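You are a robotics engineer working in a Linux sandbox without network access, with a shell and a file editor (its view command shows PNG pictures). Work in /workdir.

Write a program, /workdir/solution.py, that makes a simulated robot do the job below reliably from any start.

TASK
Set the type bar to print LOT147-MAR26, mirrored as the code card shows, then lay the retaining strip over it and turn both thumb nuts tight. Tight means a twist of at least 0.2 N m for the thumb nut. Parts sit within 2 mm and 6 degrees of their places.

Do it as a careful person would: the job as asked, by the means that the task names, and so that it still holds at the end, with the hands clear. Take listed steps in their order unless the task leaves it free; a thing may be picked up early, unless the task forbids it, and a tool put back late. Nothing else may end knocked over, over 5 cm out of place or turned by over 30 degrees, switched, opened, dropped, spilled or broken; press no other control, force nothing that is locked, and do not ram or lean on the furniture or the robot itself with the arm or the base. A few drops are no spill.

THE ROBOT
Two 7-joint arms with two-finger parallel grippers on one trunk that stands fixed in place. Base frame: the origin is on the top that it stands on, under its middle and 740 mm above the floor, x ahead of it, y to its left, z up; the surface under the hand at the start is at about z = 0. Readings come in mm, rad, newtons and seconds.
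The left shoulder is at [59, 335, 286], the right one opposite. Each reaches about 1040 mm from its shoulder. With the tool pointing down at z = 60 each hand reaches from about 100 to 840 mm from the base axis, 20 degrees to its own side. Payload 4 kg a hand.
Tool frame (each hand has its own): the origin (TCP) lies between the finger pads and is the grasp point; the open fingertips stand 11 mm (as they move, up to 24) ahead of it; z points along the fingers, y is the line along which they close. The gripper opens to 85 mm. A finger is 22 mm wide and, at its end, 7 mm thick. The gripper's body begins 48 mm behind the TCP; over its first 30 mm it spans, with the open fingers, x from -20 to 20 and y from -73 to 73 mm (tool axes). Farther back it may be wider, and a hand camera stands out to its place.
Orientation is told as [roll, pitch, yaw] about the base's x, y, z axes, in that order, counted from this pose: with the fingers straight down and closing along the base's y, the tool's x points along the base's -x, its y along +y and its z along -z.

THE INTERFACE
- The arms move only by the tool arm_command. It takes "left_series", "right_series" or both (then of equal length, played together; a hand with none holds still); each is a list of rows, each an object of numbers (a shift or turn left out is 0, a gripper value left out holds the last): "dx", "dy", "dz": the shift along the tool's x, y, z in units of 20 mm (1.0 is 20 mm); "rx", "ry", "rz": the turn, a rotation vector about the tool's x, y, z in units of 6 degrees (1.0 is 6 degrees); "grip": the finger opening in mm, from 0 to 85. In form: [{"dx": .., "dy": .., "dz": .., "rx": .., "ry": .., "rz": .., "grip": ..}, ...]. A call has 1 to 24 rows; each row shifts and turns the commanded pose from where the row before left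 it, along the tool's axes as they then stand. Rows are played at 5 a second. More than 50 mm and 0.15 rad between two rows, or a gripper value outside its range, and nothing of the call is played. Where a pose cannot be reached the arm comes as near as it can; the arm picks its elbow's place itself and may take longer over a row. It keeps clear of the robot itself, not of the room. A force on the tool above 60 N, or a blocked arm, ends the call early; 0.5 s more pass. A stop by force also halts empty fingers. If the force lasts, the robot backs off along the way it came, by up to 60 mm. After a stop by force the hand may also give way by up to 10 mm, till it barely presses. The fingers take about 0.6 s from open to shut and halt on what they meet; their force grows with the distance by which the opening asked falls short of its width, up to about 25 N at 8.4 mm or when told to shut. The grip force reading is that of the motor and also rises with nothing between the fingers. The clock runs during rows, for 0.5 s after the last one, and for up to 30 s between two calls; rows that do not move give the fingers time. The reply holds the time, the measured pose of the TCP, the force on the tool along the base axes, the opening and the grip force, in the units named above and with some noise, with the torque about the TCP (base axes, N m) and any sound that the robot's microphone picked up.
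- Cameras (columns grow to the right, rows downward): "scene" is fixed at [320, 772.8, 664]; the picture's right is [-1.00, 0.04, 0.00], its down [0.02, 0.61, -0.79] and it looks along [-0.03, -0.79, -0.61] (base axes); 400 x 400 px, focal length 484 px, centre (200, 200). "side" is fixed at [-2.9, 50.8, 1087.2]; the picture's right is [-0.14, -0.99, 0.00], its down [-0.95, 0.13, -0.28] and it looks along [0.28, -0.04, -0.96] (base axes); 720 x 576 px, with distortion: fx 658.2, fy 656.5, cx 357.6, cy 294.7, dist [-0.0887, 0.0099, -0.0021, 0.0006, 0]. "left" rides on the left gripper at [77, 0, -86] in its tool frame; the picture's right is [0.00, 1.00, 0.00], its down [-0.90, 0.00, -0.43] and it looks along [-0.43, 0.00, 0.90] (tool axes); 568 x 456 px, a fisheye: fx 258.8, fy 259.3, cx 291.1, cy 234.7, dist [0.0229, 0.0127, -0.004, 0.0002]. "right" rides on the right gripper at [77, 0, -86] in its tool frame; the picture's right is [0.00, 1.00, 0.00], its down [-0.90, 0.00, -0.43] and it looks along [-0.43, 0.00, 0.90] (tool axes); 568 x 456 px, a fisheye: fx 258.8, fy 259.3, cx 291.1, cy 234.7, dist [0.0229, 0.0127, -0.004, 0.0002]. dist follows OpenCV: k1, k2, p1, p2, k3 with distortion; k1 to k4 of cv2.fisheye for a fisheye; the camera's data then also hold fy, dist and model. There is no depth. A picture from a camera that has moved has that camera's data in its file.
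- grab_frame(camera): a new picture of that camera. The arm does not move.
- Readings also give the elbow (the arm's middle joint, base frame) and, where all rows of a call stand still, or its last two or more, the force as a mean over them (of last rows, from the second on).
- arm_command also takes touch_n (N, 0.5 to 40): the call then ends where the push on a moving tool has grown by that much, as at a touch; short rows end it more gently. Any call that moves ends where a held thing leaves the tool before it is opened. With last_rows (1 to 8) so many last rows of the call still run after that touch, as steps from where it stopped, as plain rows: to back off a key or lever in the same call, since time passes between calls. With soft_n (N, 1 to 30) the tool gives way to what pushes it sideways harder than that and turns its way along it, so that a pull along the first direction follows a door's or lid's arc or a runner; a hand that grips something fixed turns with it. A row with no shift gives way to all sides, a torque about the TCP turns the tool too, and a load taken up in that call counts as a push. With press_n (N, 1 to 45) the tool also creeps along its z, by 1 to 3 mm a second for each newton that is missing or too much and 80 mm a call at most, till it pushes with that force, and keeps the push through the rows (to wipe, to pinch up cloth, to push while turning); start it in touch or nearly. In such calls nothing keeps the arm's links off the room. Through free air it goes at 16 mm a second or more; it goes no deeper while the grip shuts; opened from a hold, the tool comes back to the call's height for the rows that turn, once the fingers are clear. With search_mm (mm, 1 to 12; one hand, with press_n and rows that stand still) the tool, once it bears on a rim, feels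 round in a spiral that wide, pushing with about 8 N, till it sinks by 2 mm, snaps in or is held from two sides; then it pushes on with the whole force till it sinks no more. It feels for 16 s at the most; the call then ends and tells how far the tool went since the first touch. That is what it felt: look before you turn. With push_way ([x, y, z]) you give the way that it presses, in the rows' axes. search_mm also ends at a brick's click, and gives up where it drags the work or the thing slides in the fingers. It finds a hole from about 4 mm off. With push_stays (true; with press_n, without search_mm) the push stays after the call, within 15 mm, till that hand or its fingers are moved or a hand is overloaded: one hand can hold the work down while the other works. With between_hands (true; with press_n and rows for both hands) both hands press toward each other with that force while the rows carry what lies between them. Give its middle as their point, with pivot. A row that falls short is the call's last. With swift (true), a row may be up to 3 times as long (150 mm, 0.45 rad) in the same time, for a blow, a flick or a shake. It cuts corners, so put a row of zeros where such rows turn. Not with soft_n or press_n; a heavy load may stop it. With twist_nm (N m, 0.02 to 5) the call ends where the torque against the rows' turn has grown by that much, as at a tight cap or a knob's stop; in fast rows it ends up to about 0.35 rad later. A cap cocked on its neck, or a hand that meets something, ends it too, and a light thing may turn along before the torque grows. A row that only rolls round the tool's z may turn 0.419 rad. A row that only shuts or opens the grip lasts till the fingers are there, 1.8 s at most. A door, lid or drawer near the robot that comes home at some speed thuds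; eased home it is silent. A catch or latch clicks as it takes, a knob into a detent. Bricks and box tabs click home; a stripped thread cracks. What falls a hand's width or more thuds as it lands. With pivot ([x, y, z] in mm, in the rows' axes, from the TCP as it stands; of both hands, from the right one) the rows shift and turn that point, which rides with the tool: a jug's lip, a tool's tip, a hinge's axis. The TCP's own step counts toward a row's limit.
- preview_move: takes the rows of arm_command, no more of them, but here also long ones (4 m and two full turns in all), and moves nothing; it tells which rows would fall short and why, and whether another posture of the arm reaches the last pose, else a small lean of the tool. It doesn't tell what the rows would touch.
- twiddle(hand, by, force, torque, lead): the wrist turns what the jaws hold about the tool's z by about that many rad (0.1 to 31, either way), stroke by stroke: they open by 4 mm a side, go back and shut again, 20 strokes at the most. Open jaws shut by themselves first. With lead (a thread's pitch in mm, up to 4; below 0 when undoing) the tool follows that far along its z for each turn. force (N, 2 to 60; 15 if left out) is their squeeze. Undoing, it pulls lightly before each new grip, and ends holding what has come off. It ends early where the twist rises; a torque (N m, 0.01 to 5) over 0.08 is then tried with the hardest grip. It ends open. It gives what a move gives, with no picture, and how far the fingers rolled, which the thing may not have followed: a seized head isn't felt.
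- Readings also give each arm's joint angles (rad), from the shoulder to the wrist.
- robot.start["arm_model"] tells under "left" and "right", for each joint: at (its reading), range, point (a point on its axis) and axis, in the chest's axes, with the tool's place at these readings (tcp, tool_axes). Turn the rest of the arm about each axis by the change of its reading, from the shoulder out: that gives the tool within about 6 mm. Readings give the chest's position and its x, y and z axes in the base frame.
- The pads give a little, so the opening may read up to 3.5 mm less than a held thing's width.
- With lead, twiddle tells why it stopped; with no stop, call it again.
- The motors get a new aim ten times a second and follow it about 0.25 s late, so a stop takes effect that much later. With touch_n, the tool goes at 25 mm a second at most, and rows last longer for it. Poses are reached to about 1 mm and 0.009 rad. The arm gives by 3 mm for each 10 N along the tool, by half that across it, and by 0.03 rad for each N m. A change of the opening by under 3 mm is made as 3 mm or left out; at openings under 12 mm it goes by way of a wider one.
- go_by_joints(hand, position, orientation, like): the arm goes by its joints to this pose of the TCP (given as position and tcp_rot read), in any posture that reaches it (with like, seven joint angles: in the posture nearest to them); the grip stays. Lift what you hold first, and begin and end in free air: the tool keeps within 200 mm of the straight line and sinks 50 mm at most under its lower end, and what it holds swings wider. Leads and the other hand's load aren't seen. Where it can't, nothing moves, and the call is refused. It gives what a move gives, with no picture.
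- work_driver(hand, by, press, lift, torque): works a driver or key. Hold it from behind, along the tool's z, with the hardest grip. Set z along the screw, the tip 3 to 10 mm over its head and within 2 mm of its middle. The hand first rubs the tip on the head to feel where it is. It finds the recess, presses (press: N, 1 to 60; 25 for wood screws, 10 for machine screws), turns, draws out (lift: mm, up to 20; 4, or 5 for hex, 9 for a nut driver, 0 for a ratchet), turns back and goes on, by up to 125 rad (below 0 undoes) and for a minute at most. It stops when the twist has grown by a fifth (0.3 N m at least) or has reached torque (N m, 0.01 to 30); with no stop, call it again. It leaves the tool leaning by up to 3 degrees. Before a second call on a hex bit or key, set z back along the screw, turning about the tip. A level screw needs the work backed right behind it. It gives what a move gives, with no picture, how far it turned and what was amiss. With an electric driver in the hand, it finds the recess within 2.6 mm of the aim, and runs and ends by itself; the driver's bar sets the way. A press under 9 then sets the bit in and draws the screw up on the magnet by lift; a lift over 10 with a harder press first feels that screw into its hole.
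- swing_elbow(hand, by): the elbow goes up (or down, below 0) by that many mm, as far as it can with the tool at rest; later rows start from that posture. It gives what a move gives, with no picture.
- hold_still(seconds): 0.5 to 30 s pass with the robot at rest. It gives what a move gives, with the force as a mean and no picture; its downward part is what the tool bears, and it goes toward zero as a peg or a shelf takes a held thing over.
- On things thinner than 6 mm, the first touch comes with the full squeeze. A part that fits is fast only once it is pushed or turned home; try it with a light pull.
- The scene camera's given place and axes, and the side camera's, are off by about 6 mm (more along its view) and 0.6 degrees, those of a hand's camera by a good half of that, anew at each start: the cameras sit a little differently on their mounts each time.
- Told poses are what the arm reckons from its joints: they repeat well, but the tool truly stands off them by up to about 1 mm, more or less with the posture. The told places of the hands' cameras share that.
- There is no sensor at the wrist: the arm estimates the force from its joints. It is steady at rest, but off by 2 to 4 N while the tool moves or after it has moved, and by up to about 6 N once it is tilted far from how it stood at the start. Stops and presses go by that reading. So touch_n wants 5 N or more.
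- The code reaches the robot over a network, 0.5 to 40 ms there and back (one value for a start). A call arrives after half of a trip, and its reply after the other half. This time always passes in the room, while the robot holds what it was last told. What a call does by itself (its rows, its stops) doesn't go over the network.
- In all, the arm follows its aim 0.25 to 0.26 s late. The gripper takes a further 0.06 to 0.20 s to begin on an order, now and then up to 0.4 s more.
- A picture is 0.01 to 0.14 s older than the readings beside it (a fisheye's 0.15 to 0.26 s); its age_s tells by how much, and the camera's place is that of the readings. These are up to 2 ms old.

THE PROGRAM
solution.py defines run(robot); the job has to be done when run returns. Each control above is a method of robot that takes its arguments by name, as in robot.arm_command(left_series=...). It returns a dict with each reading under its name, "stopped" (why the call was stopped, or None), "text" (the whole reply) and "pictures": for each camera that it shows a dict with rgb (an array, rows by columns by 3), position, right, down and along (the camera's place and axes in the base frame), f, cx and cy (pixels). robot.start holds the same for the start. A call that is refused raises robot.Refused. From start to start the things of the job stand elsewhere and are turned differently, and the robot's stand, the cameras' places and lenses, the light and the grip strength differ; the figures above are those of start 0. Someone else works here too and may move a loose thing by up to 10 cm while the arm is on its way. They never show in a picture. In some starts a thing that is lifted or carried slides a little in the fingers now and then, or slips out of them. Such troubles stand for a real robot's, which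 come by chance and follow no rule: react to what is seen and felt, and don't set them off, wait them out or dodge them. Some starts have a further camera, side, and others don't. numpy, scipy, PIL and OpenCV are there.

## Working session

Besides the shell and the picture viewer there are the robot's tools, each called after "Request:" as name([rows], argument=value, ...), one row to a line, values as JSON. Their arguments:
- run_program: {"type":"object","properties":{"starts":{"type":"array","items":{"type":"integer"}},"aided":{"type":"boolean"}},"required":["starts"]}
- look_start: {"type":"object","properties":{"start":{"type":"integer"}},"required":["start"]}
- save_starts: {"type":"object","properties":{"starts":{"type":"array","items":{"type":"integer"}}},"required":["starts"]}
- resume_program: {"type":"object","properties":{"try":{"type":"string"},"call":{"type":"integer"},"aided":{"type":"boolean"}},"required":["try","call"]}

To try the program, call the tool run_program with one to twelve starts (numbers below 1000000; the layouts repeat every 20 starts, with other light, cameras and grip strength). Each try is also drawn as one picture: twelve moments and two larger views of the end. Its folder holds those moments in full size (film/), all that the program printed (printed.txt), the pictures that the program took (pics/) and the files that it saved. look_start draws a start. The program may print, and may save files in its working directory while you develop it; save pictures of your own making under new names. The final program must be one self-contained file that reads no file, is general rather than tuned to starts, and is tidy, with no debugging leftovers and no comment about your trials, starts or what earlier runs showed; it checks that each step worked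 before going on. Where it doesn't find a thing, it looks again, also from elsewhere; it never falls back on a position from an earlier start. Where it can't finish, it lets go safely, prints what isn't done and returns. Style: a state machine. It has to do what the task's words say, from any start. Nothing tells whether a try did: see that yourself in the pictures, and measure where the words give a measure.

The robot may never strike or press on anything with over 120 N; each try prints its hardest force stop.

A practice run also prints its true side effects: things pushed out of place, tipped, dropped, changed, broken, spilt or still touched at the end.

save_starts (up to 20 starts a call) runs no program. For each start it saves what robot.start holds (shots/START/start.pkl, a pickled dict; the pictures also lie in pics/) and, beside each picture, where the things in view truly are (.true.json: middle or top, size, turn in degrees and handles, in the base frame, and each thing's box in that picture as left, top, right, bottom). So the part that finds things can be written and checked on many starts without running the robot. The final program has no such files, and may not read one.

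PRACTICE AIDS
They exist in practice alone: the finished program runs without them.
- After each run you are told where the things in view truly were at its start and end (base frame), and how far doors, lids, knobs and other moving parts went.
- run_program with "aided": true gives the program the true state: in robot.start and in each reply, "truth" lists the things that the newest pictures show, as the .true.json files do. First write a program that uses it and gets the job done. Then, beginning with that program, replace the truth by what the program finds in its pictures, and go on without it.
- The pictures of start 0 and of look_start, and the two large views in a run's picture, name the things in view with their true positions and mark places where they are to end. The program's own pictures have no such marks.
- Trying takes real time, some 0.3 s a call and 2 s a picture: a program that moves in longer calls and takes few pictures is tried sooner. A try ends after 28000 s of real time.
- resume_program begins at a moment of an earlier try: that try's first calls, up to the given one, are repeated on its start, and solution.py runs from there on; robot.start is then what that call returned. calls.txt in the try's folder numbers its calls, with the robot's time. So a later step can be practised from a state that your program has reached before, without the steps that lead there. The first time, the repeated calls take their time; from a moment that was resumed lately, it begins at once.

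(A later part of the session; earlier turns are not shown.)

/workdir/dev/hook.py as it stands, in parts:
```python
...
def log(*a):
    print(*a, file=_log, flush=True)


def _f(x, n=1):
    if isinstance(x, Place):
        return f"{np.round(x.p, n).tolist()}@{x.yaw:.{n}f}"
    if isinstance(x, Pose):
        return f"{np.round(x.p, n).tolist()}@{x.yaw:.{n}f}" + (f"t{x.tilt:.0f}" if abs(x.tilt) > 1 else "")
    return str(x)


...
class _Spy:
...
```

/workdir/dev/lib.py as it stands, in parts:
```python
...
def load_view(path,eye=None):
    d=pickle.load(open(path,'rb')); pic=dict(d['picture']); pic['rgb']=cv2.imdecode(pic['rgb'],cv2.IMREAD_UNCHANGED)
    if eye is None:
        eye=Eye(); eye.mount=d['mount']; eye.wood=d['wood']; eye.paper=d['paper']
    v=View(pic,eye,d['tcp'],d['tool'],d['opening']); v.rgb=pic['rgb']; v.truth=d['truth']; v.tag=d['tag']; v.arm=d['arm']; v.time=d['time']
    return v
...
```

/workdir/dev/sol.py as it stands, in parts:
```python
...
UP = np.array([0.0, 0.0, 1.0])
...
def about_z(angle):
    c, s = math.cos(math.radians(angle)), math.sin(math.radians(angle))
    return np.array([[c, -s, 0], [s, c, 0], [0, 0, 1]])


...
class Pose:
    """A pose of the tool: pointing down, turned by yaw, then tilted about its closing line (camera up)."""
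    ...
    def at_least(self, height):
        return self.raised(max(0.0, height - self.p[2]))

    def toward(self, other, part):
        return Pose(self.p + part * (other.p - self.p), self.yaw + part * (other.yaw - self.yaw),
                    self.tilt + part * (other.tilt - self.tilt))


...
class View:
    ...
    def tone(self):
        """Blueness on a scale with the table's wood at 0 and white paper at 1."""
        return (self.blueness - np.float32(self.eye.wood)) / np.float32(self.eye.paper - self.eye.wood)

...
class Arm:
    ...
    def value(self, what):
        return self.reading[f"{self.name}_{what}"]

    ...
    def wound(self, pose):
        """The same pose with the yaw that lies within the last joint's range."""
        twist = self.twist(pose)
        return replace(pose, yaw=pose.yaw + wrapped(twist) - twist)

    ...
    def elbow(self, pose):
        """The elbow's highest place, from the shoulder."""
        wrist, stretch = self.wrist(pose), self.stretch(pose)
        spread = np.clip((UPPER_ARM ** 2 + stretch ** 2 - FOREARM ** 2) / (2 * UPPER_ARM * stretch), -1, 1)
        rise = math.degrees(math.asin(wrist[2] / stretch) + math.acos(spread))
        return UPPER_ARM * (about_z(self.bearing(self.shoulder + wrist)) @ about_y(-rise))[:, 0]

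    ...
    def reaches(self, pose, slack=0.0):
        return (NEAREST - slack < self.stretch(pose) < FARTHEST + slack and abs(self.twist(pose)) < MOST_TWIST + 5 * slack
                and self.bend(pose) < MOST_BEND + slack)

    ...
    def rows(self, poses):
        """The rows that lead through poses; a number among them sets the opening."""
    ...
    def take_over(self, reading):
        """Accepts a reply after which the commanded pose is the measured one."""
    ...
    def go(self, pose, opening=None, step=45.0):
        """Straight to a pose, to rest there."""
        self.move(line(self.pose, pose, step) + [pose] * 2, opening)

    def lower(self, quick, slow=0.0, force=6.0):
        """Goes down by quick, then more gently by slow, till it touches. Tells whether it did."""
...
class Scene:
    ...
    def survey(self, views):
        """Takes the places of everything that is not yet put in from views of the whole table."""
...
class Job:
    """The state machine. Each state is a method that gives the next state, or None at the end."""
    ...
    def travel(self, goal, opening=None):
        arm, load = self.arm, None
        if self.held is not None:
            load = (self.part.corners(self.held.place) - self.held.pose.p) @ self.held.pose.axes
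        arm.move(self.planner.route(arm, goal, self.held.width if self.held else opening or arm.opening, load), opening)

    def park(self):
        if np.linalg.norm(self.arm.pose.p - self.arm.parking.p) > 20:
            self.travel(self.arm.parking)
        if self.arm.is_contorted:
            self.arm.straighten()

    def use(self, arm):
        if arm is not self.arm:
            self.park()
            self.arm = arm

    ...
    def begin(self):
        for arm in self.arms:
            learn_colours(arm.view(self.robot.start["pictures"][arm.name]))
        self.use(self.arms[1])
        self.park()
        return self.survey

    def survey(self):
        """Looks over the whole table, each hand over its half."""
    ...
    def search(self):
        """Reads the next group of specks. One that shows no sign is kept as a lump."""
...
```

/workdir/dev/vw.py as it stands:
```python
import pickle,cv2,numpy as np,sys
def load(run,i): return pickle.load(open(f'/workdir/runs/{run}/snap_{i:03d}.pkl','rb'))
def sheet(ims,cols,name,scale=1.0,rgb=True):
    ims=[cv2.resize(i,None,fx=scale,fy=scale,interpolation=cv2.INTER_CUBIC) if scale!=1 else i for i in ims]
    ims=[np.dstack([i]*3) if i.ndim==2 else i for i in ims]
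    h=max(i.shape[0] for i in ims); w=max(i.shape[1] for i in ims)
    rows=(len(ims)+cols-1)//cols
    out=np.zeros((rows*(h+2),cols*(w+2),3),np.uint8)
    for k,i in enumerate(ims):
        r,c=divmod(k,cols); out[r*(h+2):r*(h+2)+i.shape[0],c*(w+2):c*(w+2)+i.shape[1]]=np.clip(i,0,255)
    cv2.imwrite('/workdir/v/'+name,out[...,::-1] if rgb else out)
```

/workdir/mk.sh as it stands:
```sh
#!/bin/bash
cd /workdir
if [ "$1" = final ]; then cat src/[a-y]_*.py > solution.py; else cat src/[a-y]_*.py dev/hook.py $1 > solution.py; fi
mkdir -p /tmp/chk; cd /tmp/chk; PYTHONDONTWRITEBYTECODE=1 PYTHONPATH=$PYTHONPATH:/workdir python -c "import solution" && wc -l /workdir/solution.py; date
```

```bash
cd /workdir; grep -A8 "^555 v166" runs/023_start69/log.txt | tail -3 | cut -c1-200; grep "could not reach" -B1 runs/023_start69/log.txt | sed -n 4,6p | cut -c1-330;  n=$(grep -n "check_seat:retaining" runs/023_start70/log.txt | tail -1 | cut -d: -f1); tail -n +$n runs/023_start70/log.txt | grep -v "calibrate\|recover:\|in hand\|sits \|  strip \|survey\|  swing\|unevenn\|silhou\|call.*\]  *('q" | sed 's/true .*\(.\{60\}\)$/\1/' | cut -c1-250 | head -60; grep -h "turn_over:" runs/0[12]*/log.txt | cut -c1-190 | sed 's/true.*//' | awk '{$1=$2=$3=$4=""; print}' | sort -u | head -24; python - <<'E'
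import pickle
s=pickle.load(open('/workdir/shots/0/start.pkl','rb')); print(s['arm_model']['right']['range'])
E
```

```text
559 v168 t980 c2 r examine_nut:right thumb nut (180.0, 90.0, 0.0) [324.6, -106.3, 0.0]@0.0 [350.6, -119.1, 110.0]@270.0 q [1.372, 0.609, 1.072, 2.105, -0.723, 0.859, 1.709] true [('thumb nut', [325.0,
566 v171 t990 c0 r pick_up:fallen thumb nut [324.6, -106.3, 26.6]@180.0 final False w 25.5
      call 572 arm_command r [364.9, -109.7, 26.2] F [-1.4, -0.9, 3.1] w 25.5 stopped in row 7 (right hand): TOUCH  ('q', [1.454, 1.218, 1.464, 2.121, -1.314, 1.302, -0.96], [117.1, 62.9, 425.0])
      call 583 arm_command r [380.5, -124.6, 89.9] F [4.3, -1.2, 0.0] w 39.5  {'right hand out of reach, approached as far as the arm can': 'row 1 (row 1: joint 4, 6, 7 at its end (1 is at the shoulder); short by 15.0 mm and 0.122 rad)'} ('q', [0.71, 1.243, 1.318, 2.505, -1.637, 2.049, 3.061], [370.0, -77.0, 416.1])
   !! Trouble('the right hand could not reach its aim')
--
359 v109 t621 c0 r check_seat:retaining strip [264.3, -50.3, 34.0]@-89.9 true [([265.0, -50.0, 38.0], -90.0, 0)]
361 v110 t624 c1 r find_part:right thumb nut [363.4, -214.8, 0.0]@-89.9  -43.0, 6.0], -27.0, 0), ([363.0, -215.0, 13.0], 104.0, 90)]
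363 v111 t629 c2 r examine_nut:right thumb nut (90.0, 0.0) [362.4, -214.8, 0.0]@15.0 [388.4, -226.8, 110.0]@270.0 q [0.618, 0.407, 0.41, 2.136, -0.265, 0.646, 1.548] true [('thumb nut', [363.0, -215.0, 13.0], 104.0, 90)]
   !! Trouble('no hand can take the fallen thumb nut')
369 v114 t629 c0 r pick_up:fallen thumb nut 
380 v118 t667 c2 r find_part:right thumb nut [361.7, -220.8, 4.0]@-89.9  -43.0, 6.0], -27.0, 0), ([363.0, -215.0, 13.0], 104.0, 90)]
385 v120 t674 c3 r examine_nut:right thumb nut (90.0, 0.0) [362.7, -214.8, 0.0]@10.0 [386.7, -232.8, 110.0]@270.0 q [0.648, 0.408, 0.471, 2.149, -0.302, 0.649, 1.607] true [('thumb nut', [363.0, -215.0, 13.0], 104.0, 90)]
      call 393 arm_command r [364.2, -219.0, 35.3] F [-2.5, -1.4, -1.2] w 25.6 stopped in row 6 (right hand): TOUCH  
   !! Trouble('the fingers touched something beside the fallen thumb nut')
391 v123 t681 c0 r pick_up:fallen thumb nut 
404 v127 t714 c0 r find_part:right thumb nut [363.9, -220.4, 0.0]@-89.9  -43.0, 6.0], -27.0, 0), ([363.0, -215.0, 13.0], 104.0, 90)]
407 v128 t720 c3 r examine_nut:right thumb nut (90.0, 0.0) [362.9, -215.4, 0.0]@15.0 [388.9, -232.4, 110.0]@270.0 q [0.536, 0.398, 0.321, 2.14, -0.204, 0.63, 1.504] true [('thumb nut', [363.0, -215.0, 13.0], 104.0, 90)]
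   !! Trouble('no hand can take the fallen thumb nut')
413 v131 t720 c0 r pick_up:fallen thumb nut 
424 v135 t755 c2 l find_part:right thumb nut [372.2, -215.7, 12.1]@-89.9  -43.0, 6.0], -27.0, 0), ([363.0, -215.0, 13.0], 104.0, 90)]
   !! Trouble('the fingers did not close on the right thumb nut')
428 v137 t768 c0 r pick_up:right thumb nut 
443 v141 t805 c1 r find_part:right thumb nut [369.3, -210.9, 0.0]@-89.9  -43.0, 6.0], -27.0, 0), ([369.0, -209.0, 13.0], 121.0, 90)]
448 v143 t811 c2 r examine_nut:right thumb nut (90.0, 0.0) [369.3, -209.9, 0.0]@30.0 [394.3, -222.9, 110.0]@270.0 q [0.721, 0.435, 0.55, 2.121, -0.361, 0.677, 1.646] true [('thumb nut', [369.0, -209.0, 13.0], 121.0, 90)]
454 v146 t820 c0 r pick_up:fallen thumb nut [371.1, -212.9, 28.8]@300.0t15 final False w 12.0
      call 460 arm_command r [361.3, -170.4, 29.2] F [-3.3, 0.5, -0.3] w 12.0 stopped in row 8 (right hand): TOUCH  
458 v146 t830 c0 r set_down:fallen thumb nut (90.0, 0.0) [364.5, -170.3, 0.0]@-89.9 [361.0, -170.3, 59.2]@180.1t15 q [1.203, 0.562, 0.791, 2.428, -1.351, 0.264, 0.77] true []
462 v146 t848 c0 r turn_over:fallen thumb nut (0.0,) [364.5, -170.3, 0.0]@-89.9 [364.5, -191.9, 72.1]@270.1t56 q [-0.44, 0.871, -0.087, 2.25, 1.993, -0.929, -0.059] true []
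      call 481 arm_command r [364.6, -158.7, 29.8] F [-5.5, 0.7, -3.2] w 25.6 stopped in row 6 (right hand): TOUCH  ('q', [1.457, 1.103, 1.019, 1.841, 2.67, -1.009, -1.847], [111.1, 45.0, 471.1])
474 v146 t859 c0 r set_down:fallen thumb nut (0.0,) [364.5, -170.3, 0.0]@-89.9 [364.5, -159.2, 59.8]@270.1t-34 q [1.478, 1.049, 1.068, 1.843, 2.71, -1.056, -1.838] true []
   !!  810, in straighten
    self.take_over(self.robot.go_by_joints(hand=self.name, position=self.value("position"),
                   ~~~~~~~~~~~~~~~~~~~~~~~^^^^^^^^^^^^^^^^^^^^^^^^^^^^^^^^^^^^^^^^^^^^^^^^^
                                           orientation=self.value("tcp_rot"), like=like))
                                           ^^^^^^^^^^^^^^^^^^^^^^^^^^^^^^^^^^^^^^^^^^^^^
  File "solution.py", line 1937, in call
    r = getattr(self._r, name)(**kw)
           ~~~~~~~~~~~~^^
Refused: it found no way there; nothing moved

   !!  810, in straighten
    self.take_over(self.robot.go_by_joints(hand=self.name, position=self.value("position"),
                   ~~~~~~~~~~~~~~~~~~~~~~~^^^^^^^^^^^^^^^^^^^^^^^^^^^^^^^^^^^^^^^^^^^^^^^^^
                                           orientation=self.value("tcp_rot"), like=like))
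                                           ^^^^^^^^^^^^^^^^^^^^^^^^^^^^^^^^^^^^^^^^^^^^^
  File "solution.py", line 1937, in call
    r = getattr(self._r, name)(**kw)
           ~~~~~~~~~~~~^^
Refused: it found no way there; nothing moved

      call 508 go_by_joints r [389.3, -520.5, 329.2] F [-1.7, 0.5, -4.3] w 84.8   
512 v154 t931 c1 r find_part:right thumb nut [365.3, -168.9, 0.0]@-89.9 .0, -43.0, 6.0], -27.0, 0), ([366.0, -169.0, 6.0], 34.0, 0)]
517 v156 t938 c0 r pick_up:right thumb nut [365.3, -168.9, 26.6]@300.1 final True w 26.0
   DROP at [331.7, -170.5, 90.9]@301.7 2 7
526 v157 t946 c0 r check_seat:right thumb nut [365.3, -168.9, 0.0]@-89.9 .0, -43.0, 6.0], -27.0, 0), ([367.0, -170.0, 6.0], 39.0, 0)]
539 v163 t976 c1 r find_part:right thumb nut [366.8, -169.3, 0.0]@-89.9 .0, -43.0, 6.0], -27.0, 0), ([367.0, -170.0, 6.0], 39.0, 0)]
544 v165 t984 c1 r pick_up:right thumb nut [366.8, -169.3, 26.6]@300.1 final True w 25.6
    l turn_over:fallen slug (0.0,) [344.8, -180.7, 0.0]@-180.1 [321.9, -180.6, 72.3]@179.9t56 q [1.768, 1.014, 0.347, 1.625, 1.005, 0.848, -2.396]
    l turn_over:fallen slug (90.0, 0.0) [365.0, -89.5, 0.0]@89.9 [365.0, -66.6, 24.3]@89.9t56 q [0.695, 1.035, 0.356, 2.208, -2.028, 1.281, 3.056]
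    r turn_over:fallen slug (0.0,) [314.8, -90.9, 0.0]@-90.2 [314.8, -109.5, 72.2]@269.8t56 q [-0.265, 0.901, -0.157, 2.48, 1.541, -0.838, 0.29]
    r turn_over:fallen slug (0.0,) [315.3, 89.4, 0.0]@-90.1 [315.2, 66.5, 72.3]@269.9t56 q [-0.14, 1.183, -0.918, 2.351, 0.276, -0.471, 1.11]
    r turn_over:fallen slug (0.0,) [365.1, -110.0, 0.0]@-90.0 [365.1, -128.6, 72.2]@270.0t56 q [-0.017, 0.871, 0.22, 2.316, 1.7, -1.14, 0.066]
    r turn_over:fallen slug (0.0,) [365.1, -29.5, 0.0]@-90.1 [365.1, -52.4, 72.3]@269.9t56 q [-0.047, 0.873, -0.15, 2.314, 1.487, -0.864, 0.056]
    r turn_over:fallen slug (0.0,) [365.1, -80.6, 0.0]@-90.0 [365.1, -103.5, 72.3]@270.0t56 q [-0.394, 0.918, -0.393, 2.313, 1.698, -0.661, 0.014]
    r turn_over:fallen slug (0.0,) [365.7, -159.4, 0.0]@-89.8 [365.7, -178.0, 72.2]@270.2t56 q [-0.719, 0.965, -0.534, 2.253, -0.963, 0.592, 2.848]
    r turn_over:fallen slug (0.0,) [365.7, -159.4, 0.0]@-89.8 [365.7, -182.3, 72.3]@270.2t56 q [-0.791, 1.0, -0.618, 2.244, -0.85, 0.541, 2.745]
    r turn_over:fallen slug (0.0,) [424.8, -179.6, 0.0]@-90.1 [424.8, -198.2, 72.2]@269.9t56 q [-0.648, 0.953, -0.445, 2.054, -0.869, 0.759, 2.697]
    r turn_over:fallen slug (90.0, 0.0) [344.8, -180.7, 0.0]@-90.1 [344.8, -203.6, 31.9]@269.9t56 q [-1.189, 1.525, -1.138, 2.257, 0.869, 0.469, 1.166]
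    r turn_over:fallen thumb nut (0.0,) [364.5, -170.3, 0.0]@-89.9 [364.5, -191.9, 72.1]@270.1t56 q [-0.44, 0.871, -0.087, 2.25, 1.993, -0.929, -0.059]
    r turn_over:fallen thumb nut (0.0,) [364.5, -170.3, 0.0]@-89.9 [364.5, -191.9, 72.1]@270.1t56 q [0.052, 0.944, 0.586, 2.271, 1.84, -1.428, 0.134]
    r turn_over:fallen thumb nut (0.0,) [364.5, -170.3, 0.0]@-89.9 [364.5, -191.9, 72.1]@270.1t56 q [0.08, 0.963, 0.632, 2.271, 1.833, -1.468, 0.141]
    r turn_over:fallen thumb nut (0.0,) [364.9, -139.9, 0.0]@-90.0 [364.9, -161.5, 72.1]@270.0t56 q [-0.623, 0.937, -0.456, 2.276, -1.117, 0.635, 2.972]
    r turn_over:fallen thumb nut (0.0,) [365.2, 30.5, 0.0]@-90.1 [365.2, 8.9, 72.1]@269.9t56 q [0.358, 0.86, 0.127, 2.292, 1.309, -1.07, -0.024]
    r turn_over:fallen thumb nut (180.0, 90.0, 0.0) [364.9, -109.9, 0.0]@-90.0 [369.4, -122.8, 90.7]@258.7t49 q [0.752, 1.244, 1.375, 2.489, -1.578, 2.047, 3.063]
    r turn_over:fallen thumb nut (180.0, 90.0, 0.0) [364.9, -109.9, 0.0]@-90.0 [369.6, -121.7, 90.7]@258.7t49 q [0.759, 1.244, 1.377, 2.489, -1.583, 2.047, 3.058]
    r turn_over:fallen thumb nut (180.0, 90.0, 0.0) [364.9, -109.9, 0.0]@-90.0 [369.9, -121.5, 89.8]@258.7t49 q [0.752, 1.246, 1.368, 2.487, -1.585, 2.049, 3.061]
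    r turn_over:fallen thumb nut (180.0, 90.0, 0.0) [364.9, -109.9, 0.0]@-90.0 [370.1, -121.9, 90.8]@259.1t49 q [0.754, 1.246, 1.374, 2.485, -1.581, 2.051, 3.061]
    r turn_over:fallen thumb nut (180.0, 90.0, 0.0) [364.9, -109.9, 0.0]@-90.0 [370.1, -122.1, 90.2]@258.7t49 q [0.756, 1.246, 1.375, 2.489, -1.583, 2.051, 3.061]
    r turn_over:fallen thumb nut (180.0, 90.0, 0.0) [364.9, -109.9, 0.0]@-90.0 [370.2, -121.9, 90.8]@258.9t49 q [0.754, 1.243, 1.374, 2.484, -1.581, 2.047, 3.058]
    r turn_over:fallen thumb nut (180.0, 90.0, 0.0) [364.9, -109.9, 0.0]@-90.0 [370.3, -122.3, 90.5]@258.9t49 q [0.754, 1.243, 1.374, 2.484, -1.581, 2.046, 3.058]
    r turn_over:fallen thumb nut (180.0, 90.0, 0.0) [364.9, -109.9, 0.0]@-90.0 [370.5, -122.3, 90.0]@258.8t49 q [0.752, 1.246, 1.372, 2.482, -1.581, 2.049, 3.056]
[[-3.05433, 3.05433], [-2.19911, 2.19911], [-3.05433, 3.05433], [0.03491, 2.53073], [-3.05433, 3.05433], [-2.04204, 2.04204], [-3.05433, 3.05433]]
```

```bash
cd /workdir; grep "thumb nut" runs/022_start108/log.txt | cut -c1-130 | head -8; grep -h "meet the" runs/*/log.txt | sed 's/.*arm_command//' | cut -c1-30,110-200 | sort | uniq -c | head; cat dev/tplan.py; cat > dev/exk.py <<'E'


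def _prev(arm, poses):
    r = arm.robot._r.preview_move(**{f"{arm.name}_series": arm.rows(poses)})
    return r


def run(robot):
    job = Job(_Spy(robot))
    job.begin(); job.survey()
    arm = job.arms[0]
    job.use(arm)
    job.travel(arm.wound(Pose(np.array([330.0, -150.0, 130.0]), 90.0)), 45.0)
    first = True
    for yaw in (0, 45, 90, 135, 180, 225, 270):
        for z in (27, 110, 200):
            out = []
            for bearing in (0, 30, 60):
                got = None
                for d in (240, 220, 200, 185, 170, 155, 140):
                    p = np.array([59 + d * math.cos(math.radians(bearing)), -335 + d * math.sin(math.radians(bearing)), z])
                    pose = arm.wound(Pose(p, yaw))
                    if not arm.reaches(pose):
                        continue
                    r = _prev(arm, [arm.pose.toward(pose.at_least(130), 0.5), pose.at_least(130), pose])
                    if first:
                        log(r); first = False
                    if "meet" in r["text"] or "short" in r["text"] and "no row" not in r["text"].lower():
                        if yaw == 90 and z == 27:
                            log(r["text"])
                        got = f"{d}{'m' if 'meet' in r['text'] else 's'}"
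                        break
                    got = f"ok{d}"
                out.append(got)
            log("yaw", yaw, "z", z, out)
    for arm in job.arms:
        job.use(arm)
        for bearing, reach, off in [(50, 515, 0), (50, 490, 0), (50, 550, 0), (35, 515, 0), (68, 515, 0), (50, 515, 12), (50, 515, -12), (50, 515, 25), (50, 515, -25)]:
            b = -arm.side * bearing
            p = arm.shoulder * [1, 1, 0] + about_z(b) @ [reach, 0, 0]
            u = about_z(b)[:, 0]
            a = arm.wound(Pose(p - 20 * u + 85 * UP, b + 180 + off, 56.0))
            c = arm.wound(Pose(p + 12 * u + 85 * UP, b + 180 + off, -34.0))
            up = arm.wound(Pose(p + 110 * UP, b + 180 + off, 0.0))
            qs = []
            try:
                job.travel(arm.wound(Pose(np.array([380.0, 150.0 * arm.side, 140.0]), 180.0)), 30.0)
                for pose in (up, a, c, up):
                    arm.go(pose, step=30.0)
                    qs.append(np.round(arm.value("joint angles"), 1).tolist())
            except Trouble as t:
                qs.append(str(t))
                with suppress(Trouble):
                    arm.go(up)
            log(arm.name, bearing, reach, off, *qs)
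            if arm.is_contorted:
                with suppress(*job.failures):
                    job.park()
E
./mk.sh dev/exk.py
```

```text
288 v85 t476 c1 l find_part:right thumb nut [224.9, -338.2, 0.0]@-90.1 true []
292 v87 t483 c1 l pick_up:right thumb nut [224.9, -338.2, 26.6]@119.9 final True w 25.6
297 v88 t485 c1 l carry:right thumb nut 
299 v89 t489 c0 l put_in:right thumb nut 
301 v89 t605 c0 l run_down:right thumb nut 
334 v89 t721 c0 l tighten:right thumb nut XXXX.XX true []
371 v90 t726 c1 l find_part:left thumb nut [376.9, -13.7, 0.0]@-90.1 true []
375 v92 t734 c1 l pick_up:left thumb nut [376.9, -13.7, 26.6]@119.9 final True w 26.0
      1  l [198.6, -250.7, 107.2] F [1n': 'row 2 (row 2: the arm would meet the other arm; short by 22.0 mm and 0.035 rad)'} 
      1  l [208.8, -315.6, 100.6] F [-can': 'row 10 (row 10: the arm would meet the other arm; short by 9.0 mm and 0.035 rad)'} (
      1  l [229.5, -321.6, 101.5] F [- can': 'row 3 (row 3: the arm would meet the other arm; short by 10.0 mm and 0.017 rad)'} (
     22  l [232.6, -299.1, 85.5] F [0.': 'row 1 (row 1: the arm would meet the other arm; short by 15.0 mm and 0.0 rad)'} 
      1  l [232.7, -298.9, 85.4] F [0.': 'row 2 (row 2: the arm would meet the other arm; short by 15.0 mm and 0.0 rad)'} 
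     16  l [232.7, -299.1, 85.5] F [0.': 'row 1 (row 1: the arm would meet the other arm; short by 15.0 mm and 0.0 rad)'} 
      1  l [246.8, -236.6, 141.6] F [0an': 'row 2 (row 2: the arm would meet the other arm; short by 8.0 mm and 0.0 rad)'} 
      1  l [247.1, -236.3, 142.4] F [-can': 'row 2 (row 2: the arm would meet the other arm; short by 8.0 mm and 0.0 rad)'} 
      1  l [247.3, -235.5, 140.5] F [0an': 'row 1 (row 1: the arm would meet the other arm; short by 4.0 mm and 0.0 rad)'} 
      1  l [247.4, -235.6, 140.9] F [1an': 'row 1 (row 1: the arm would meet the other arm; short by 4.0 mm and 0.0 rad)'} 
from lib import *
import time
class R:
    Refused=KeyError
    def __init__(s,i): s.start=pickle.load(open(f'/workdir/shots/{i}/start.pkl','rb'))
def setup(i):
    s,V,T=start_views(i)
    for v in V: learn_colours(v)
    j=Job(R(i)); sc=j.scene
    st=np.array(T['retaining strip']['centre'])
    sc.bar=Place(np.array([st[0]-180,st[1],0.]),-90.); sc.strip.place=Place(np.array([st[0],st[1],12.]),-90.)
    table = grid(*TABLE_HALF, CELL) + TABLE_MIDDLE
    sc.find_cards(V,table)
    for k,t in T.items():
        if 'slug' in k:
            sl=sc.slugs[NAMES[k[:-5]]]; sl.place=Place(np.array(t['centre'])-[0,0,17],t['yaw']); sc.rest=sc.strip.place
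    P=np.array([x.place.p for x in sc.slugs.values() if x.place is not None])
    for side in (1,-1):
        g=P[side*(P[:,1]-sc.bar.p[1])>0]
        if len(g)>3: sc.trays.append(long_box(g)[0])
    nn=sorted([t['centre'] for k,t in T.items() if 'nut' in k],key=lambda c:c[1])
    for n,c in zip(sc.nuts,nn): n.place=Place(np.array(c)-[0,0,6],-90.)
    for a in j.arms:
        a.bar=sc.bar
        def mv(steps,opening=None,free=True,a=a):
            prev=a.pose
            for st in steps:
                if isinstance(st,Pose):
                    assert np.linalg.norm(st.p-prev.p)<49.9 and math.hypot(st.yaw-prev.yaw,st.tilt-prev.tilt)<8.55,(prev,st)
                    prev=st; j.rows+=1; j.top=max(j.top,st.p[2])
            a.pose=prev
            if opening: a.opening=opening
        a.move=mv; a.straighten=lambda:None
    j.rows=0; j.top=0
    return j
if __name__=='__main__':
  for i in map(int,sys.argv[1:]) if sys.argv[1:] else range(20):
    j=setup(i); t0=time.time(); out=[]
    for arm in j.arms:
        j.use(arm); j.park(); j.travel(arm.eased(arm.wound(Pose(np.array([340,150*arm.side,290.]),90*arm.side))),85); j.travel(arm.eased(arm.wound(Pose(np.array([340,380*arm.side,290.]),90*arm.side))),85)
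    for arm in j.arms[::-1]:
        j.use(arm)
        for y,yaw in [(110, 90 * arm.side), (-20, 90 * arm.side), (-20, 180), (-90, -90 * arm.side)]:
            try: j.travel(arm.eased(arm.wound(Pose(j.scene.bar.p + [0.0, y * arm.side, 115.0], yaw))),60)
            except Trouble as e: out.append(f'CAL{arm.name}{y}')
    for part in j.scene.steps:
        j.part=part
        while True:
          try:
            plan=j.planner.plan(part,j.arm); g=plan.grasp; arm=g.arm
            j.use(arm); far=j.planner.first_look(part,g); j.travel(far,g.width+16); near=j.planner.second_look(part,arm,g,types.SimpleNamespace(place=far.p+far.axes@CAMERA_AT)); j.travel(near); j.travel(g.pose.raised(24)); arm.pose=g.pose.raised(48-part.place.p[2]); j.held=g; j.top=0
            p=g.pose_for(plan.target); j.travel(p.raised(HOVER-plan.target.p[2] if plan.final else 12)); j.held=None; arm.pose=p.raised(45)
            out.append(f"{part.name[-1] if 'slug' in part.name else part.name[:3]}:{arm.name[0]}{arm.twist(g.pose):.0f}>{arm.twist(p):.0f}"+(f"t{g.pose.tilt:.0f}*" if not plan.final else '')+(f"c{plan.cost:.1f}" if plan.cost>0.9 else '')+(f"h{j.top:.0f}" if j.top>125 else ''))
            part.place=plan.target
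            if plan.final: part.done=True; break
          except Trouble as e:
            out.append(f'!!{part.name}:{e}'); part.done=True; j.held=None; break
    print(i,'%.0fs'%(time.time()-t0),j.rows,' '.join(out))
2076 /workdir/solution.py
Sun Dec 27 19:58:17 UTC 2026
```

Request:
run_program(starts=[0])

```text
start 0: the program ran to its end; ended at 399 s after 621 calls; force stops 0; side effects: none; picture: runs/024_start0/film.png
truly, at the start (base frame, mm): letter l slug middle [297.0, -284.0, 21.0], turned -86.0 degrees; letter o slug middle [239.0, -285.0, 21.0], turned -93.0 degrees; letter t slug middle [299.0, 251.0, 21.0], turned 84.0 degrees; figure one slug middle [351.0, 200.0, 21.0], turned -96.0 degrees; figure four slug middle [240.0, -373.0, 21.0], turned -91.0 degrees; figure seven slug middle [305.0, 295.0, 21.0], turned -101.0 degrees; dash slug middle [368.0, 331.0, 21.0], turned -92.0 degrees; letter m slug middle [356.0, 244.0, 21.0], turned -101.0 degrees; letter a slug middle [310.0, 339.0, 21.0], turned -94.0 degrees; letter r slug middle [296.0, -240.0, 21.0], turned 96.0 degrees; figure two slug middle [238.0, -241.0, 21.0], turned 94.0 degrees; figure six slug middle [362.0, 288.0, 21.0], turned -94.0 degrees; retaining strip middle [395.0, 0.0, 16.0], turned -90.0 degrees; thumb nut middle [304.0, 24.0, 6.0], turned 51.0 degrees; thumb nut middle [473.0, -123.0, 6.0], turned -83.0 degrees; code card middle [605.0, 205.0, 133.0], turned -80.0 degrees
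truly, at the end (base frame, mm): letter l slug middle [297.0, -284.0, 21.0], turned -86.0 degrees; letter o slug middle [239.0, -285.0, 21.0], turned -93.0 degrees; letter t slug middle [299.0, 251.0, 21.0], turned 84.0 degrees; figure one slug middle [351.0, 200.0, 21.0], turned -96.0 degrees; figure four slug middle [240.0, -373.0, 21.0], turned -91.0 degrees; figure seven slug middle [305.0, 295.0, 21.0], turned -101.0 degrees; dash slug middle [368.0, 331.0, 21.0], turned -92.0 degrees; letter m slug middle [356.0, 244.0, 21.0], turned -101.0 degrees; letter a slug middle [310.0, 339.0, 21.0], turned -94.0 degrees; letter r slug middle [296.0, -240.0, 21.0], turned 96.0 degrees; figure two slug middle [238.0, -241.0, 21.0], turned 94.0 degrees; figure six slug middle [362.0, 288.0, 21.0], turned -94.0 degrees; retaining strip middle [395.0, 0.0, 16.0], turned -90.0 degrees; thumb nut middle [304.0, 24.0, 6.0], turned 51.0 degrees; thumb nut middle [473.0, -123.0, 6.0], turned -83.0 degrees; strip rest middle [395.0, 0.0, 6.0], turned -90.0 degrees
```

```bash
cd /workdir; grep -v "^      call\|  swing" runs/024_start0/log.txt | cut -c1-330 | tail -50; grep -c swing runs/024_start0/log.txt
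```

```text
grab keys ['stopped', 'text', 'taken', 'pictures']
2 v2 t27 c8 l survey: bar [220.0, -1.0, 0.0]@-91.0 strip [398.0, -0.0, 12.0]@-90.6 nuts ['[475.0, -120.0, 0.0]@-91.0', '[308.5, 21.0, 0.0]@-91.0'] specks 15
{'stopped': None, 'text': 'every row is in reach', 'every row is in reach': '', 'pictures': {}}
yaw 0 z 27 ['155m', '140m', 'ok140']
yaw 0 z 110 ['155m', '140m', 'ok140']
yaw 0 z 200 ['140m', '140m', 'ok140']
yaw 45 z 27 ['ok140', '155m', '155m']
yaw 45 z 110 ['ok140', '155m', '155m']
yaw 45 z 200 ['ok140', '155m', '155m']
left hand would fall short: row 2, 3 (row 2: the arm would meet the other arm; short by 16.0 mm and 0.0 rad; no clear posture reaches the last pose from here; it does with the tool turned by [-0.262, 0.0, 0.0] rad about the base axes)
yaw 90 z 27 ['ok140', 'ok140', '140m']
yaw 90 z 110 ['ok140', 'ok140', '140m']
yaw 90 z 200 ['ok140', 'ok140', '140m']
yaw 135 z 27 ['ok140', 'ok140', 'ok140']
yaw 135 z 110 ['ok140', 'ok140', 'ok140']
yaw 135 z 200 ['ok140', 'ok140', 'ok140']
yaw 180 z 27 ['ok140', 'ok140', 'ok140']
yaw 180 z 110 ['ok140', 'ok140', 'ok140']
yaw 180 z 200 ['ok140', 'ok140', 'ok140']
yaw 225 z 27 ['ok140', 'ok140', 'ok140']
yaw 225 z 110 ['ok140', 'ok140', 'ok140']
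yaw 225 z 200 ['ok140', 'ok140', 'ok140']
yaw 270 z 27 ['ok140', 'ok140', 'ok140']
yaw 270 z 110 ['ok140', 'ok140', 'ok140']
yaw 270 z 200 ['ok140', 'ok140', 'ok140']
left 50 515 0 [0.7, 0.7, -0.3, 1.5, 0.2, 0.9, -0.2] [0.5, 0.9, -0.4, 2.5, -0.2, -1.3, 0.4] [0.9, 1.2, 0.2, 0.6, -0.2, 1.9, 0.1] [1.0, 0.7, 0.3, 1.5, -0.2, 0.9, 0.2]
left 50 490 0 [1.0, 0.6, 0.3, 1.7, -0.2, 0.9, 0.2] the left hand could not reach its aim
left 50 550 0 [1.2, 0.8, 0.5, 1.4, -0.4, 1.1, 0.3] [0.4, 1.0, -0.6, 2.4, -0.3, -1.2, 0.6] [0.9, 1.3, 0.2, 0.3, -0.2, 2.0, 0.0] [1.0, 0.8, 0.3, 1.4, -0.2, 1.0, 0.2]
left 35 515 0 [0.8, 0.7, 0.3, 1.5, -0.3, 0.9, 0.2] [0.3, 0.9, -0.5, 2.5, -0.2, -1.3, 0.4] [0.7, 1.2, 0.3, 0.6, -0.2, 1.9, 0.1] [0.8, 0.7, 0.3, 1.5, -0.2, 0.9, 0.2]
left 68 515 0 [1.3, 0.7, 0.1, 1.5, -0.1, 0.9, 0.1] [0.9, 0.9, -0.4, 2.5, -0.2, -1.2, 0.3] [1.2, 1.2, 0.2, 0.6, -0.2, 1.9, 0.1] [1.3, 0.7, 0.2, 1.5, -0.2, 0.9, 0.2]
left 50 515 12 [1.1, 0.7, 0.4, 1.6, -0.3, 0.9, 0.0] [1.1, 0.8, 0.0, 2.5, -0.4, -1.2, -0.1] [0.8, 1.2, 0.1, 0.6, -0.2, 1.9, -0.1] [1.0, 0.7, 0.2, 1.6, -0.1, 0.9, -0.1]
left 50 515 -12 [0.9, 0.7, 0.0, 1.5, -0.0, 0.9, 0.2] [0.2, 1.0, -0.6, 2.5, 0.1, -1.1, 0.6] [1.0, 1.2, 0.2, 0.6, -0.0, 1.9, 0.2] [0.9, 0.7, 0.1, 1.5, -0.1, 0.9, 0.3]
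left 50 515 25 [1.0, 0.7, 0.3, 1.6, -0.2, 0.9, -0.3] [1.8, 1.0, 0.8, 2.4, -0.3, -0.7, -0.8] [0.7, 1.2, -0.1, 0.7, -0.1, 1.8, -0.3] [0.9, 0.7, -0.0, 1.5, 0.0, 0.9, -0.4]
left 50 515 -25 [0.7, 0.7, -0.2, 1.5, 0.2, 0.9, 0.3] [-0.1, 1.0, -0.8, 2.4, 0.3, -0.7, 0.8] [1.0, 1.2, 0.1, 0.7, 0.1, 1.8, 0.3] [0.8, 0.7, -0.1, 1.5, 0.1, 0.9, 0.4]
right 50 515 0 [0.4, 0.8, -0.8, 1.5, 0.6, 1.1, -0.5] [0.4, 1.0, -0.7, 2.5, 2.9, 1.3, -2.6] [0.8, 1.3, -0.3, 0.6, 0.2, 1.9, -0.1] [0.7, 0.7, -0.4, 1.5, 0.3, 0.9, -0.2]
right 50 490 0 [0.7, 0.7, -0.3, 1.6, 0.3, 0.9, -0.2] the right hand could not reach its aim
right 50 550 0 [1.0, 0.8, 0.2, 1.4, -0.2, 1.0, 0.1] [0.7, 0.8, -0.2, 2.4, -0.1, -1.1, 0.2] [0.8, 1.4, -0.2, 0.3, 0.2, 2.1, -0.0] [0.7, 0.8, -0.3, 1.4, 0.3, 1.0, -0.2]
right 35 515 0 [0.5, 0.7, -0.2, 1.5, 0.2, 0.9, -0.2] [0.3, 0.9, -0.4, 2.5, -0.1, -1.2, 0.3] [0.7, 1.2, 0.2, 0.6, -0.1, 1.9, 0.1] [0.7, 0.7, 0.2, 1.5, -0.2, 0.9, 0.1]
right 68 515 0 [1.2, 0.7, 0.0, 1.5, -0.0, 0.9, 0.0] [0.8, 0.9, -0.5, 2.5, -0.2, -1.3, 0.4] [1.2, 1.2, 0.2, 0.6, -0.2, 1.9, 0.1] [1.3, 0.7, 0.3, 1.6, -0.2, 0.9, 0.2]
right 50 515 12 [1.1, 0.7, 0.3, 1.6, -0.2, 0.9, 0.4] [0.1, 1.0, -0.8, 2.5, -0.0, -1.0, 0.8] [1.0, 1.2, 0.2, 0.6, -0.1, 1.9, 0.2] [1.0, 0.7, 0.2, 1.5, -0.1, 0.9, 0.3]
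right 50 515 -12 [1.0, 0.7, 0.3, 1.6, -0.2, 0.9, -0.0] [1.2, 0.8, 0.2, 2.5, -0.3, -1.1, -0.2] [0.8, 1.2, 0.0, 0.6, -0.1, 1.9, -0.1] [0.9, 0.7, 0.1, 1.5, -0.1, 0.9, -0.2]
right 50 515 25 [0.8, 0.7, -0.1, 1.5, 0.1, 0.9, 0.4] [-0.1, 1.1, -0.8, 2.4, 0.2, -0.7, 0.9] [1.0, 1.2, 0.2, 0.7, 0.1, 1.8, 0.4] [0.9, 0.7, 0.0, 1.5, -0.0, 0.9, 0.5]
right 50 515 -25 [1.0, 0.7, 0.3, 1.6, -0.2, 0.9, -0.3] [1.8, 1.0, 0.8, 2.4, -0.3, -0.7, -0.7] [0.7, 1.2, -0.1, 0.7, -0.1, 1.8, -0.3] [0.9, 0.7, -0.0, 1.5, 0.0, 0.9, -0.4]
0
```

```bash
cd /workdir; sed -n 404,428p runs/023_start68/calls.txt | cut -c1-150; cat > dev/exk.py <<'E'


def run(robot):
    job = Job(_Spy(robot))
    arm, other = job.arms
    def tell(tag, r):
        log(tag, *[(k, r[k]) for k in r if "elbow" in k or "joint angles" in k or k.endswith("position") and "chest" not in k])
        log("   ", _f(arm.pose), robot.preview_move(left_series=arm.rows([arm.pose.at_least(100), arm.pose.at_least(140)]))["text"][:250])
    tell("start", robot.start)
    log("ideal", other.shoulder + other.elbow(other.pose), arm.shoulder + arm.elbow(arm.pose))
    tell("right up", robot.swing_elbow(hand="right", by=100.0))
    r = robot.swing_elbow(hand="left", by=100.0)
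    arm.take_over(r)
    tell("left up", r)
E
./mk.sh dev/exk.py
```

```text
404 668.5 s arm_command
405 669.4 s arm_command
406 670.5 s arm_command
407 670.5 s grab_frame
408 675.2 s arm_command
409 681.4 s arm_command
410 682.3 s arm_command
411 683.9 s arm_command
412 685.0 s arm_command
413 688.4 s arm_command
414 688.4 s grab_frame
415 691.0 s arm_command
416 691.0 s grab_frame
417 694.2 s arm_command
418 697.9 s arm_command
419 697.9 s grab_frame
420 700.5 s arm_command
421 700.5 s grab_frame
422 711.2 s arm_command
423 716.6 s arm_command
424 717.7 s arm_command
425 717.7 s grab_frame
426 718.9 s arm_command
427 719.8 s arm_command
428 720.5 s arm_command
2032 /workdir/solution.py
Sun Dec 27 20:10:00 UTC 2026
```

Request:
resume_program(try="023_start68", call=428, aided=true)

```text
start 68: the program ran to its end; ended at 723 s after 5 calls; force stops 0; side effects: none; picture: runs/025_start68/film.png
truly, at the start (base frame, mm): letter l slug middle [413.0, -370.0, 21.0], turned -84.0 degrees; letter o slug middle [355.0, -373.0, 21.0], turned -91.0 degrees; letter t slug middle [297.0, 140.0, 21.0], turned 79.0 degrees; figure one slug middle [345.0, 85.0, 21.0], turned -101.0 degrees; figure four slug middle [360.0, -461.0, 21.0], turned -89.0 degrees; figure seven slug middle [307.0, 183.0, 21.0], turned -106.0 degrees; dash slug middle [373.0, 214.0, 21.0], turned -97.0 degrees; letter m slug middle [354.0, 128.0, 21.0], turned -106.0 degrees; letter a slug middle [316.0, 226.0, 21.0], turned -99.0 degrees; letter r slug middle [411.0, -326.0, 21.0], turned 98.0 degrees; figure two slug middle [353.0, -329.0, 21.0], turned 96.0 degrees; figure six slug middle [363.0, 171.0, 21.0], turned -99.0 degrees; retaining strip middle [445.0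, -100.0, 16.0], turned -90.0 degrees; thumb nut middle [377.0, -14.0, 6.0], turned -122.0 degrees; thumb nut middle [225.0, -339.0, 6.0], turned 21.0 degrees; type leaflet middle [599.0, -373.0, 133.0], turned -87.0 degrees
truly, at the end (base frame, mm): letter l slug middle [265.0, -194.0, 39.0], turned -90.0 degrees; letter o slug middle [265.0, -177.0, 39.0], turned -90.0 degrees; letter t slug middle [265.0, -160.0, 39.0], turned -90.0 degrees; figure one slug middle [265.0, -143.0, 39.0], turned -90.0 degrees; figure four slug middle [265.0, -126.0, 39.0], turned -90.0 degrees; figure seven slug middle [265.0, -109.0, 39.0], turned -91.0 degrees; dash slug middle [265.0, -91.0, 39.0], turned -90.0 degrees; letter m slug middle [265.0, -74.0, 39.0], turned -90.0 degrees; letter a slug middle [265.0, -57.0, 39.0], turned -91.0 degrees; letter r slug middle [265.0, -40.0, 39.0], turned -90.0 degrees; figure two slug middle [265.0, -23.0, 39.0], turned -90.0 degrees; figure six slug middle [265.0, -7.0, 39.0], turned -90.0 degrees; retaining strip middle [266.0, -100.0, 38.0], turned -90.0 degrees; thumb nut middle [374.0, -13.0, 6.0], turned -120.0 degrees; thumb nut middle [225.0, -339.0, 6.0], turned 21.0 degrees; letter f slug middle [357.0, -417.0, 21.0], turned -86.0 degrees
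```

```bash
cd /workdir; grep -v "  swing" runs/025_start68/log.txt | cut -c1-400
```

```text
start ('left_position', [232.8, -299.1, 85.5]) ('left_joint angles', [1.299, 1.023, -0.01, 0.908, 0.012, 1.215, -0.258]) ('left_elbow', [162.0, -13.9, 505.0]) ('right_position', [390.7, -519.7, 329.4]) ('right_joint angles', [0.487, 0.408, 1.466, 1.623, -0.41, 1.482, 1.011]) ('right_elbow', [217.9, -258.8, 670.0])
    [232.8, -299.1, 85.5]@119.8 left hand would fall short: row 1, 2 (row 1: the arm would meet the other arm; short by 15.0 mm and 0.0 rad; no clear posture reaches the last pose from here; it does with the tool turned by [-0.244, 0.07, 0.0] rad about the base axes)
ideal [ 122.11542642 -365.61720071  699.54291147] [154.89846551 -15.12493638 505.27692171]
right up ('left_position', [232.8, -299.2, 85.7]) ('left_joint angles', [1.299, 1.021, -0.01, 0.908, 0.012, 1.215, -0.258]) ('left_elbow', [162.0, -14.0, 506.1]) ('right_position', [390.4, -519.7, 329.1]) ('right_joint angles', [0.286, 0.241, 1.038, 1.62, -0.213, 1.401, 0.777]) ('right_elbow', [164.1, -308.1, 692.8])
    [232.8, -299.1, 85.5]@119.8 every row is in reach
left up ('left_position', [232.7, -299.1, 85.4]) ('left_joint angles', [1.299, 1.023, -0.01, 0.908, 0.012, 1.215, -0.258]) ('left_elbow', [162.0, -14.0, 504.9]) ('right_position', [390.4, -519.6, 329.0]) ('right_joint angles', [0.288, 0.241, 1.04, 1.62, -0.213, 1.401, 0.777]) ('right_elbow', [164.1, -308.1, 692.8])
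    [232.7, -299.1, 85.4]@119.8 every row is in reach
```

```bash
cd /workdir/dev; cat > t47.py <<'E'
from lib import *
import glob,re
ims=[]
for run in sorted(glob.glob('/workdir/runs/022_*'))[:8]:
    log=open(run+'/log.txt').read()
    m=re.search(r'v(\d+).*check_seat:slug 4 \[(.*?)\]',log); v=load_view(f'{run}/view_{int(m[1]):03d}.pkl')
    m=re.search(r'v(\d+).*find_part:retaining strip',log); w=load_view(f'{run}/view_{int(m[1])+1:03d}.pkl')
    for a,sl in ((v,np.s_[40:340,170:410]),):
        t=np.clip((a.tone[sl]-0.4)*255,0,255); c=a.colour[sl]; g=np.clip(128+(2*c[...,1]-c[...,0]-c[...,2])*1000,0,255)
        ims.append(np.concatenate([a.rgb[sl],np.dstack([t]*3)],1))
sheet(ims,4,'barcol.png')
E
python t47.py
```

```text
(no output)
```

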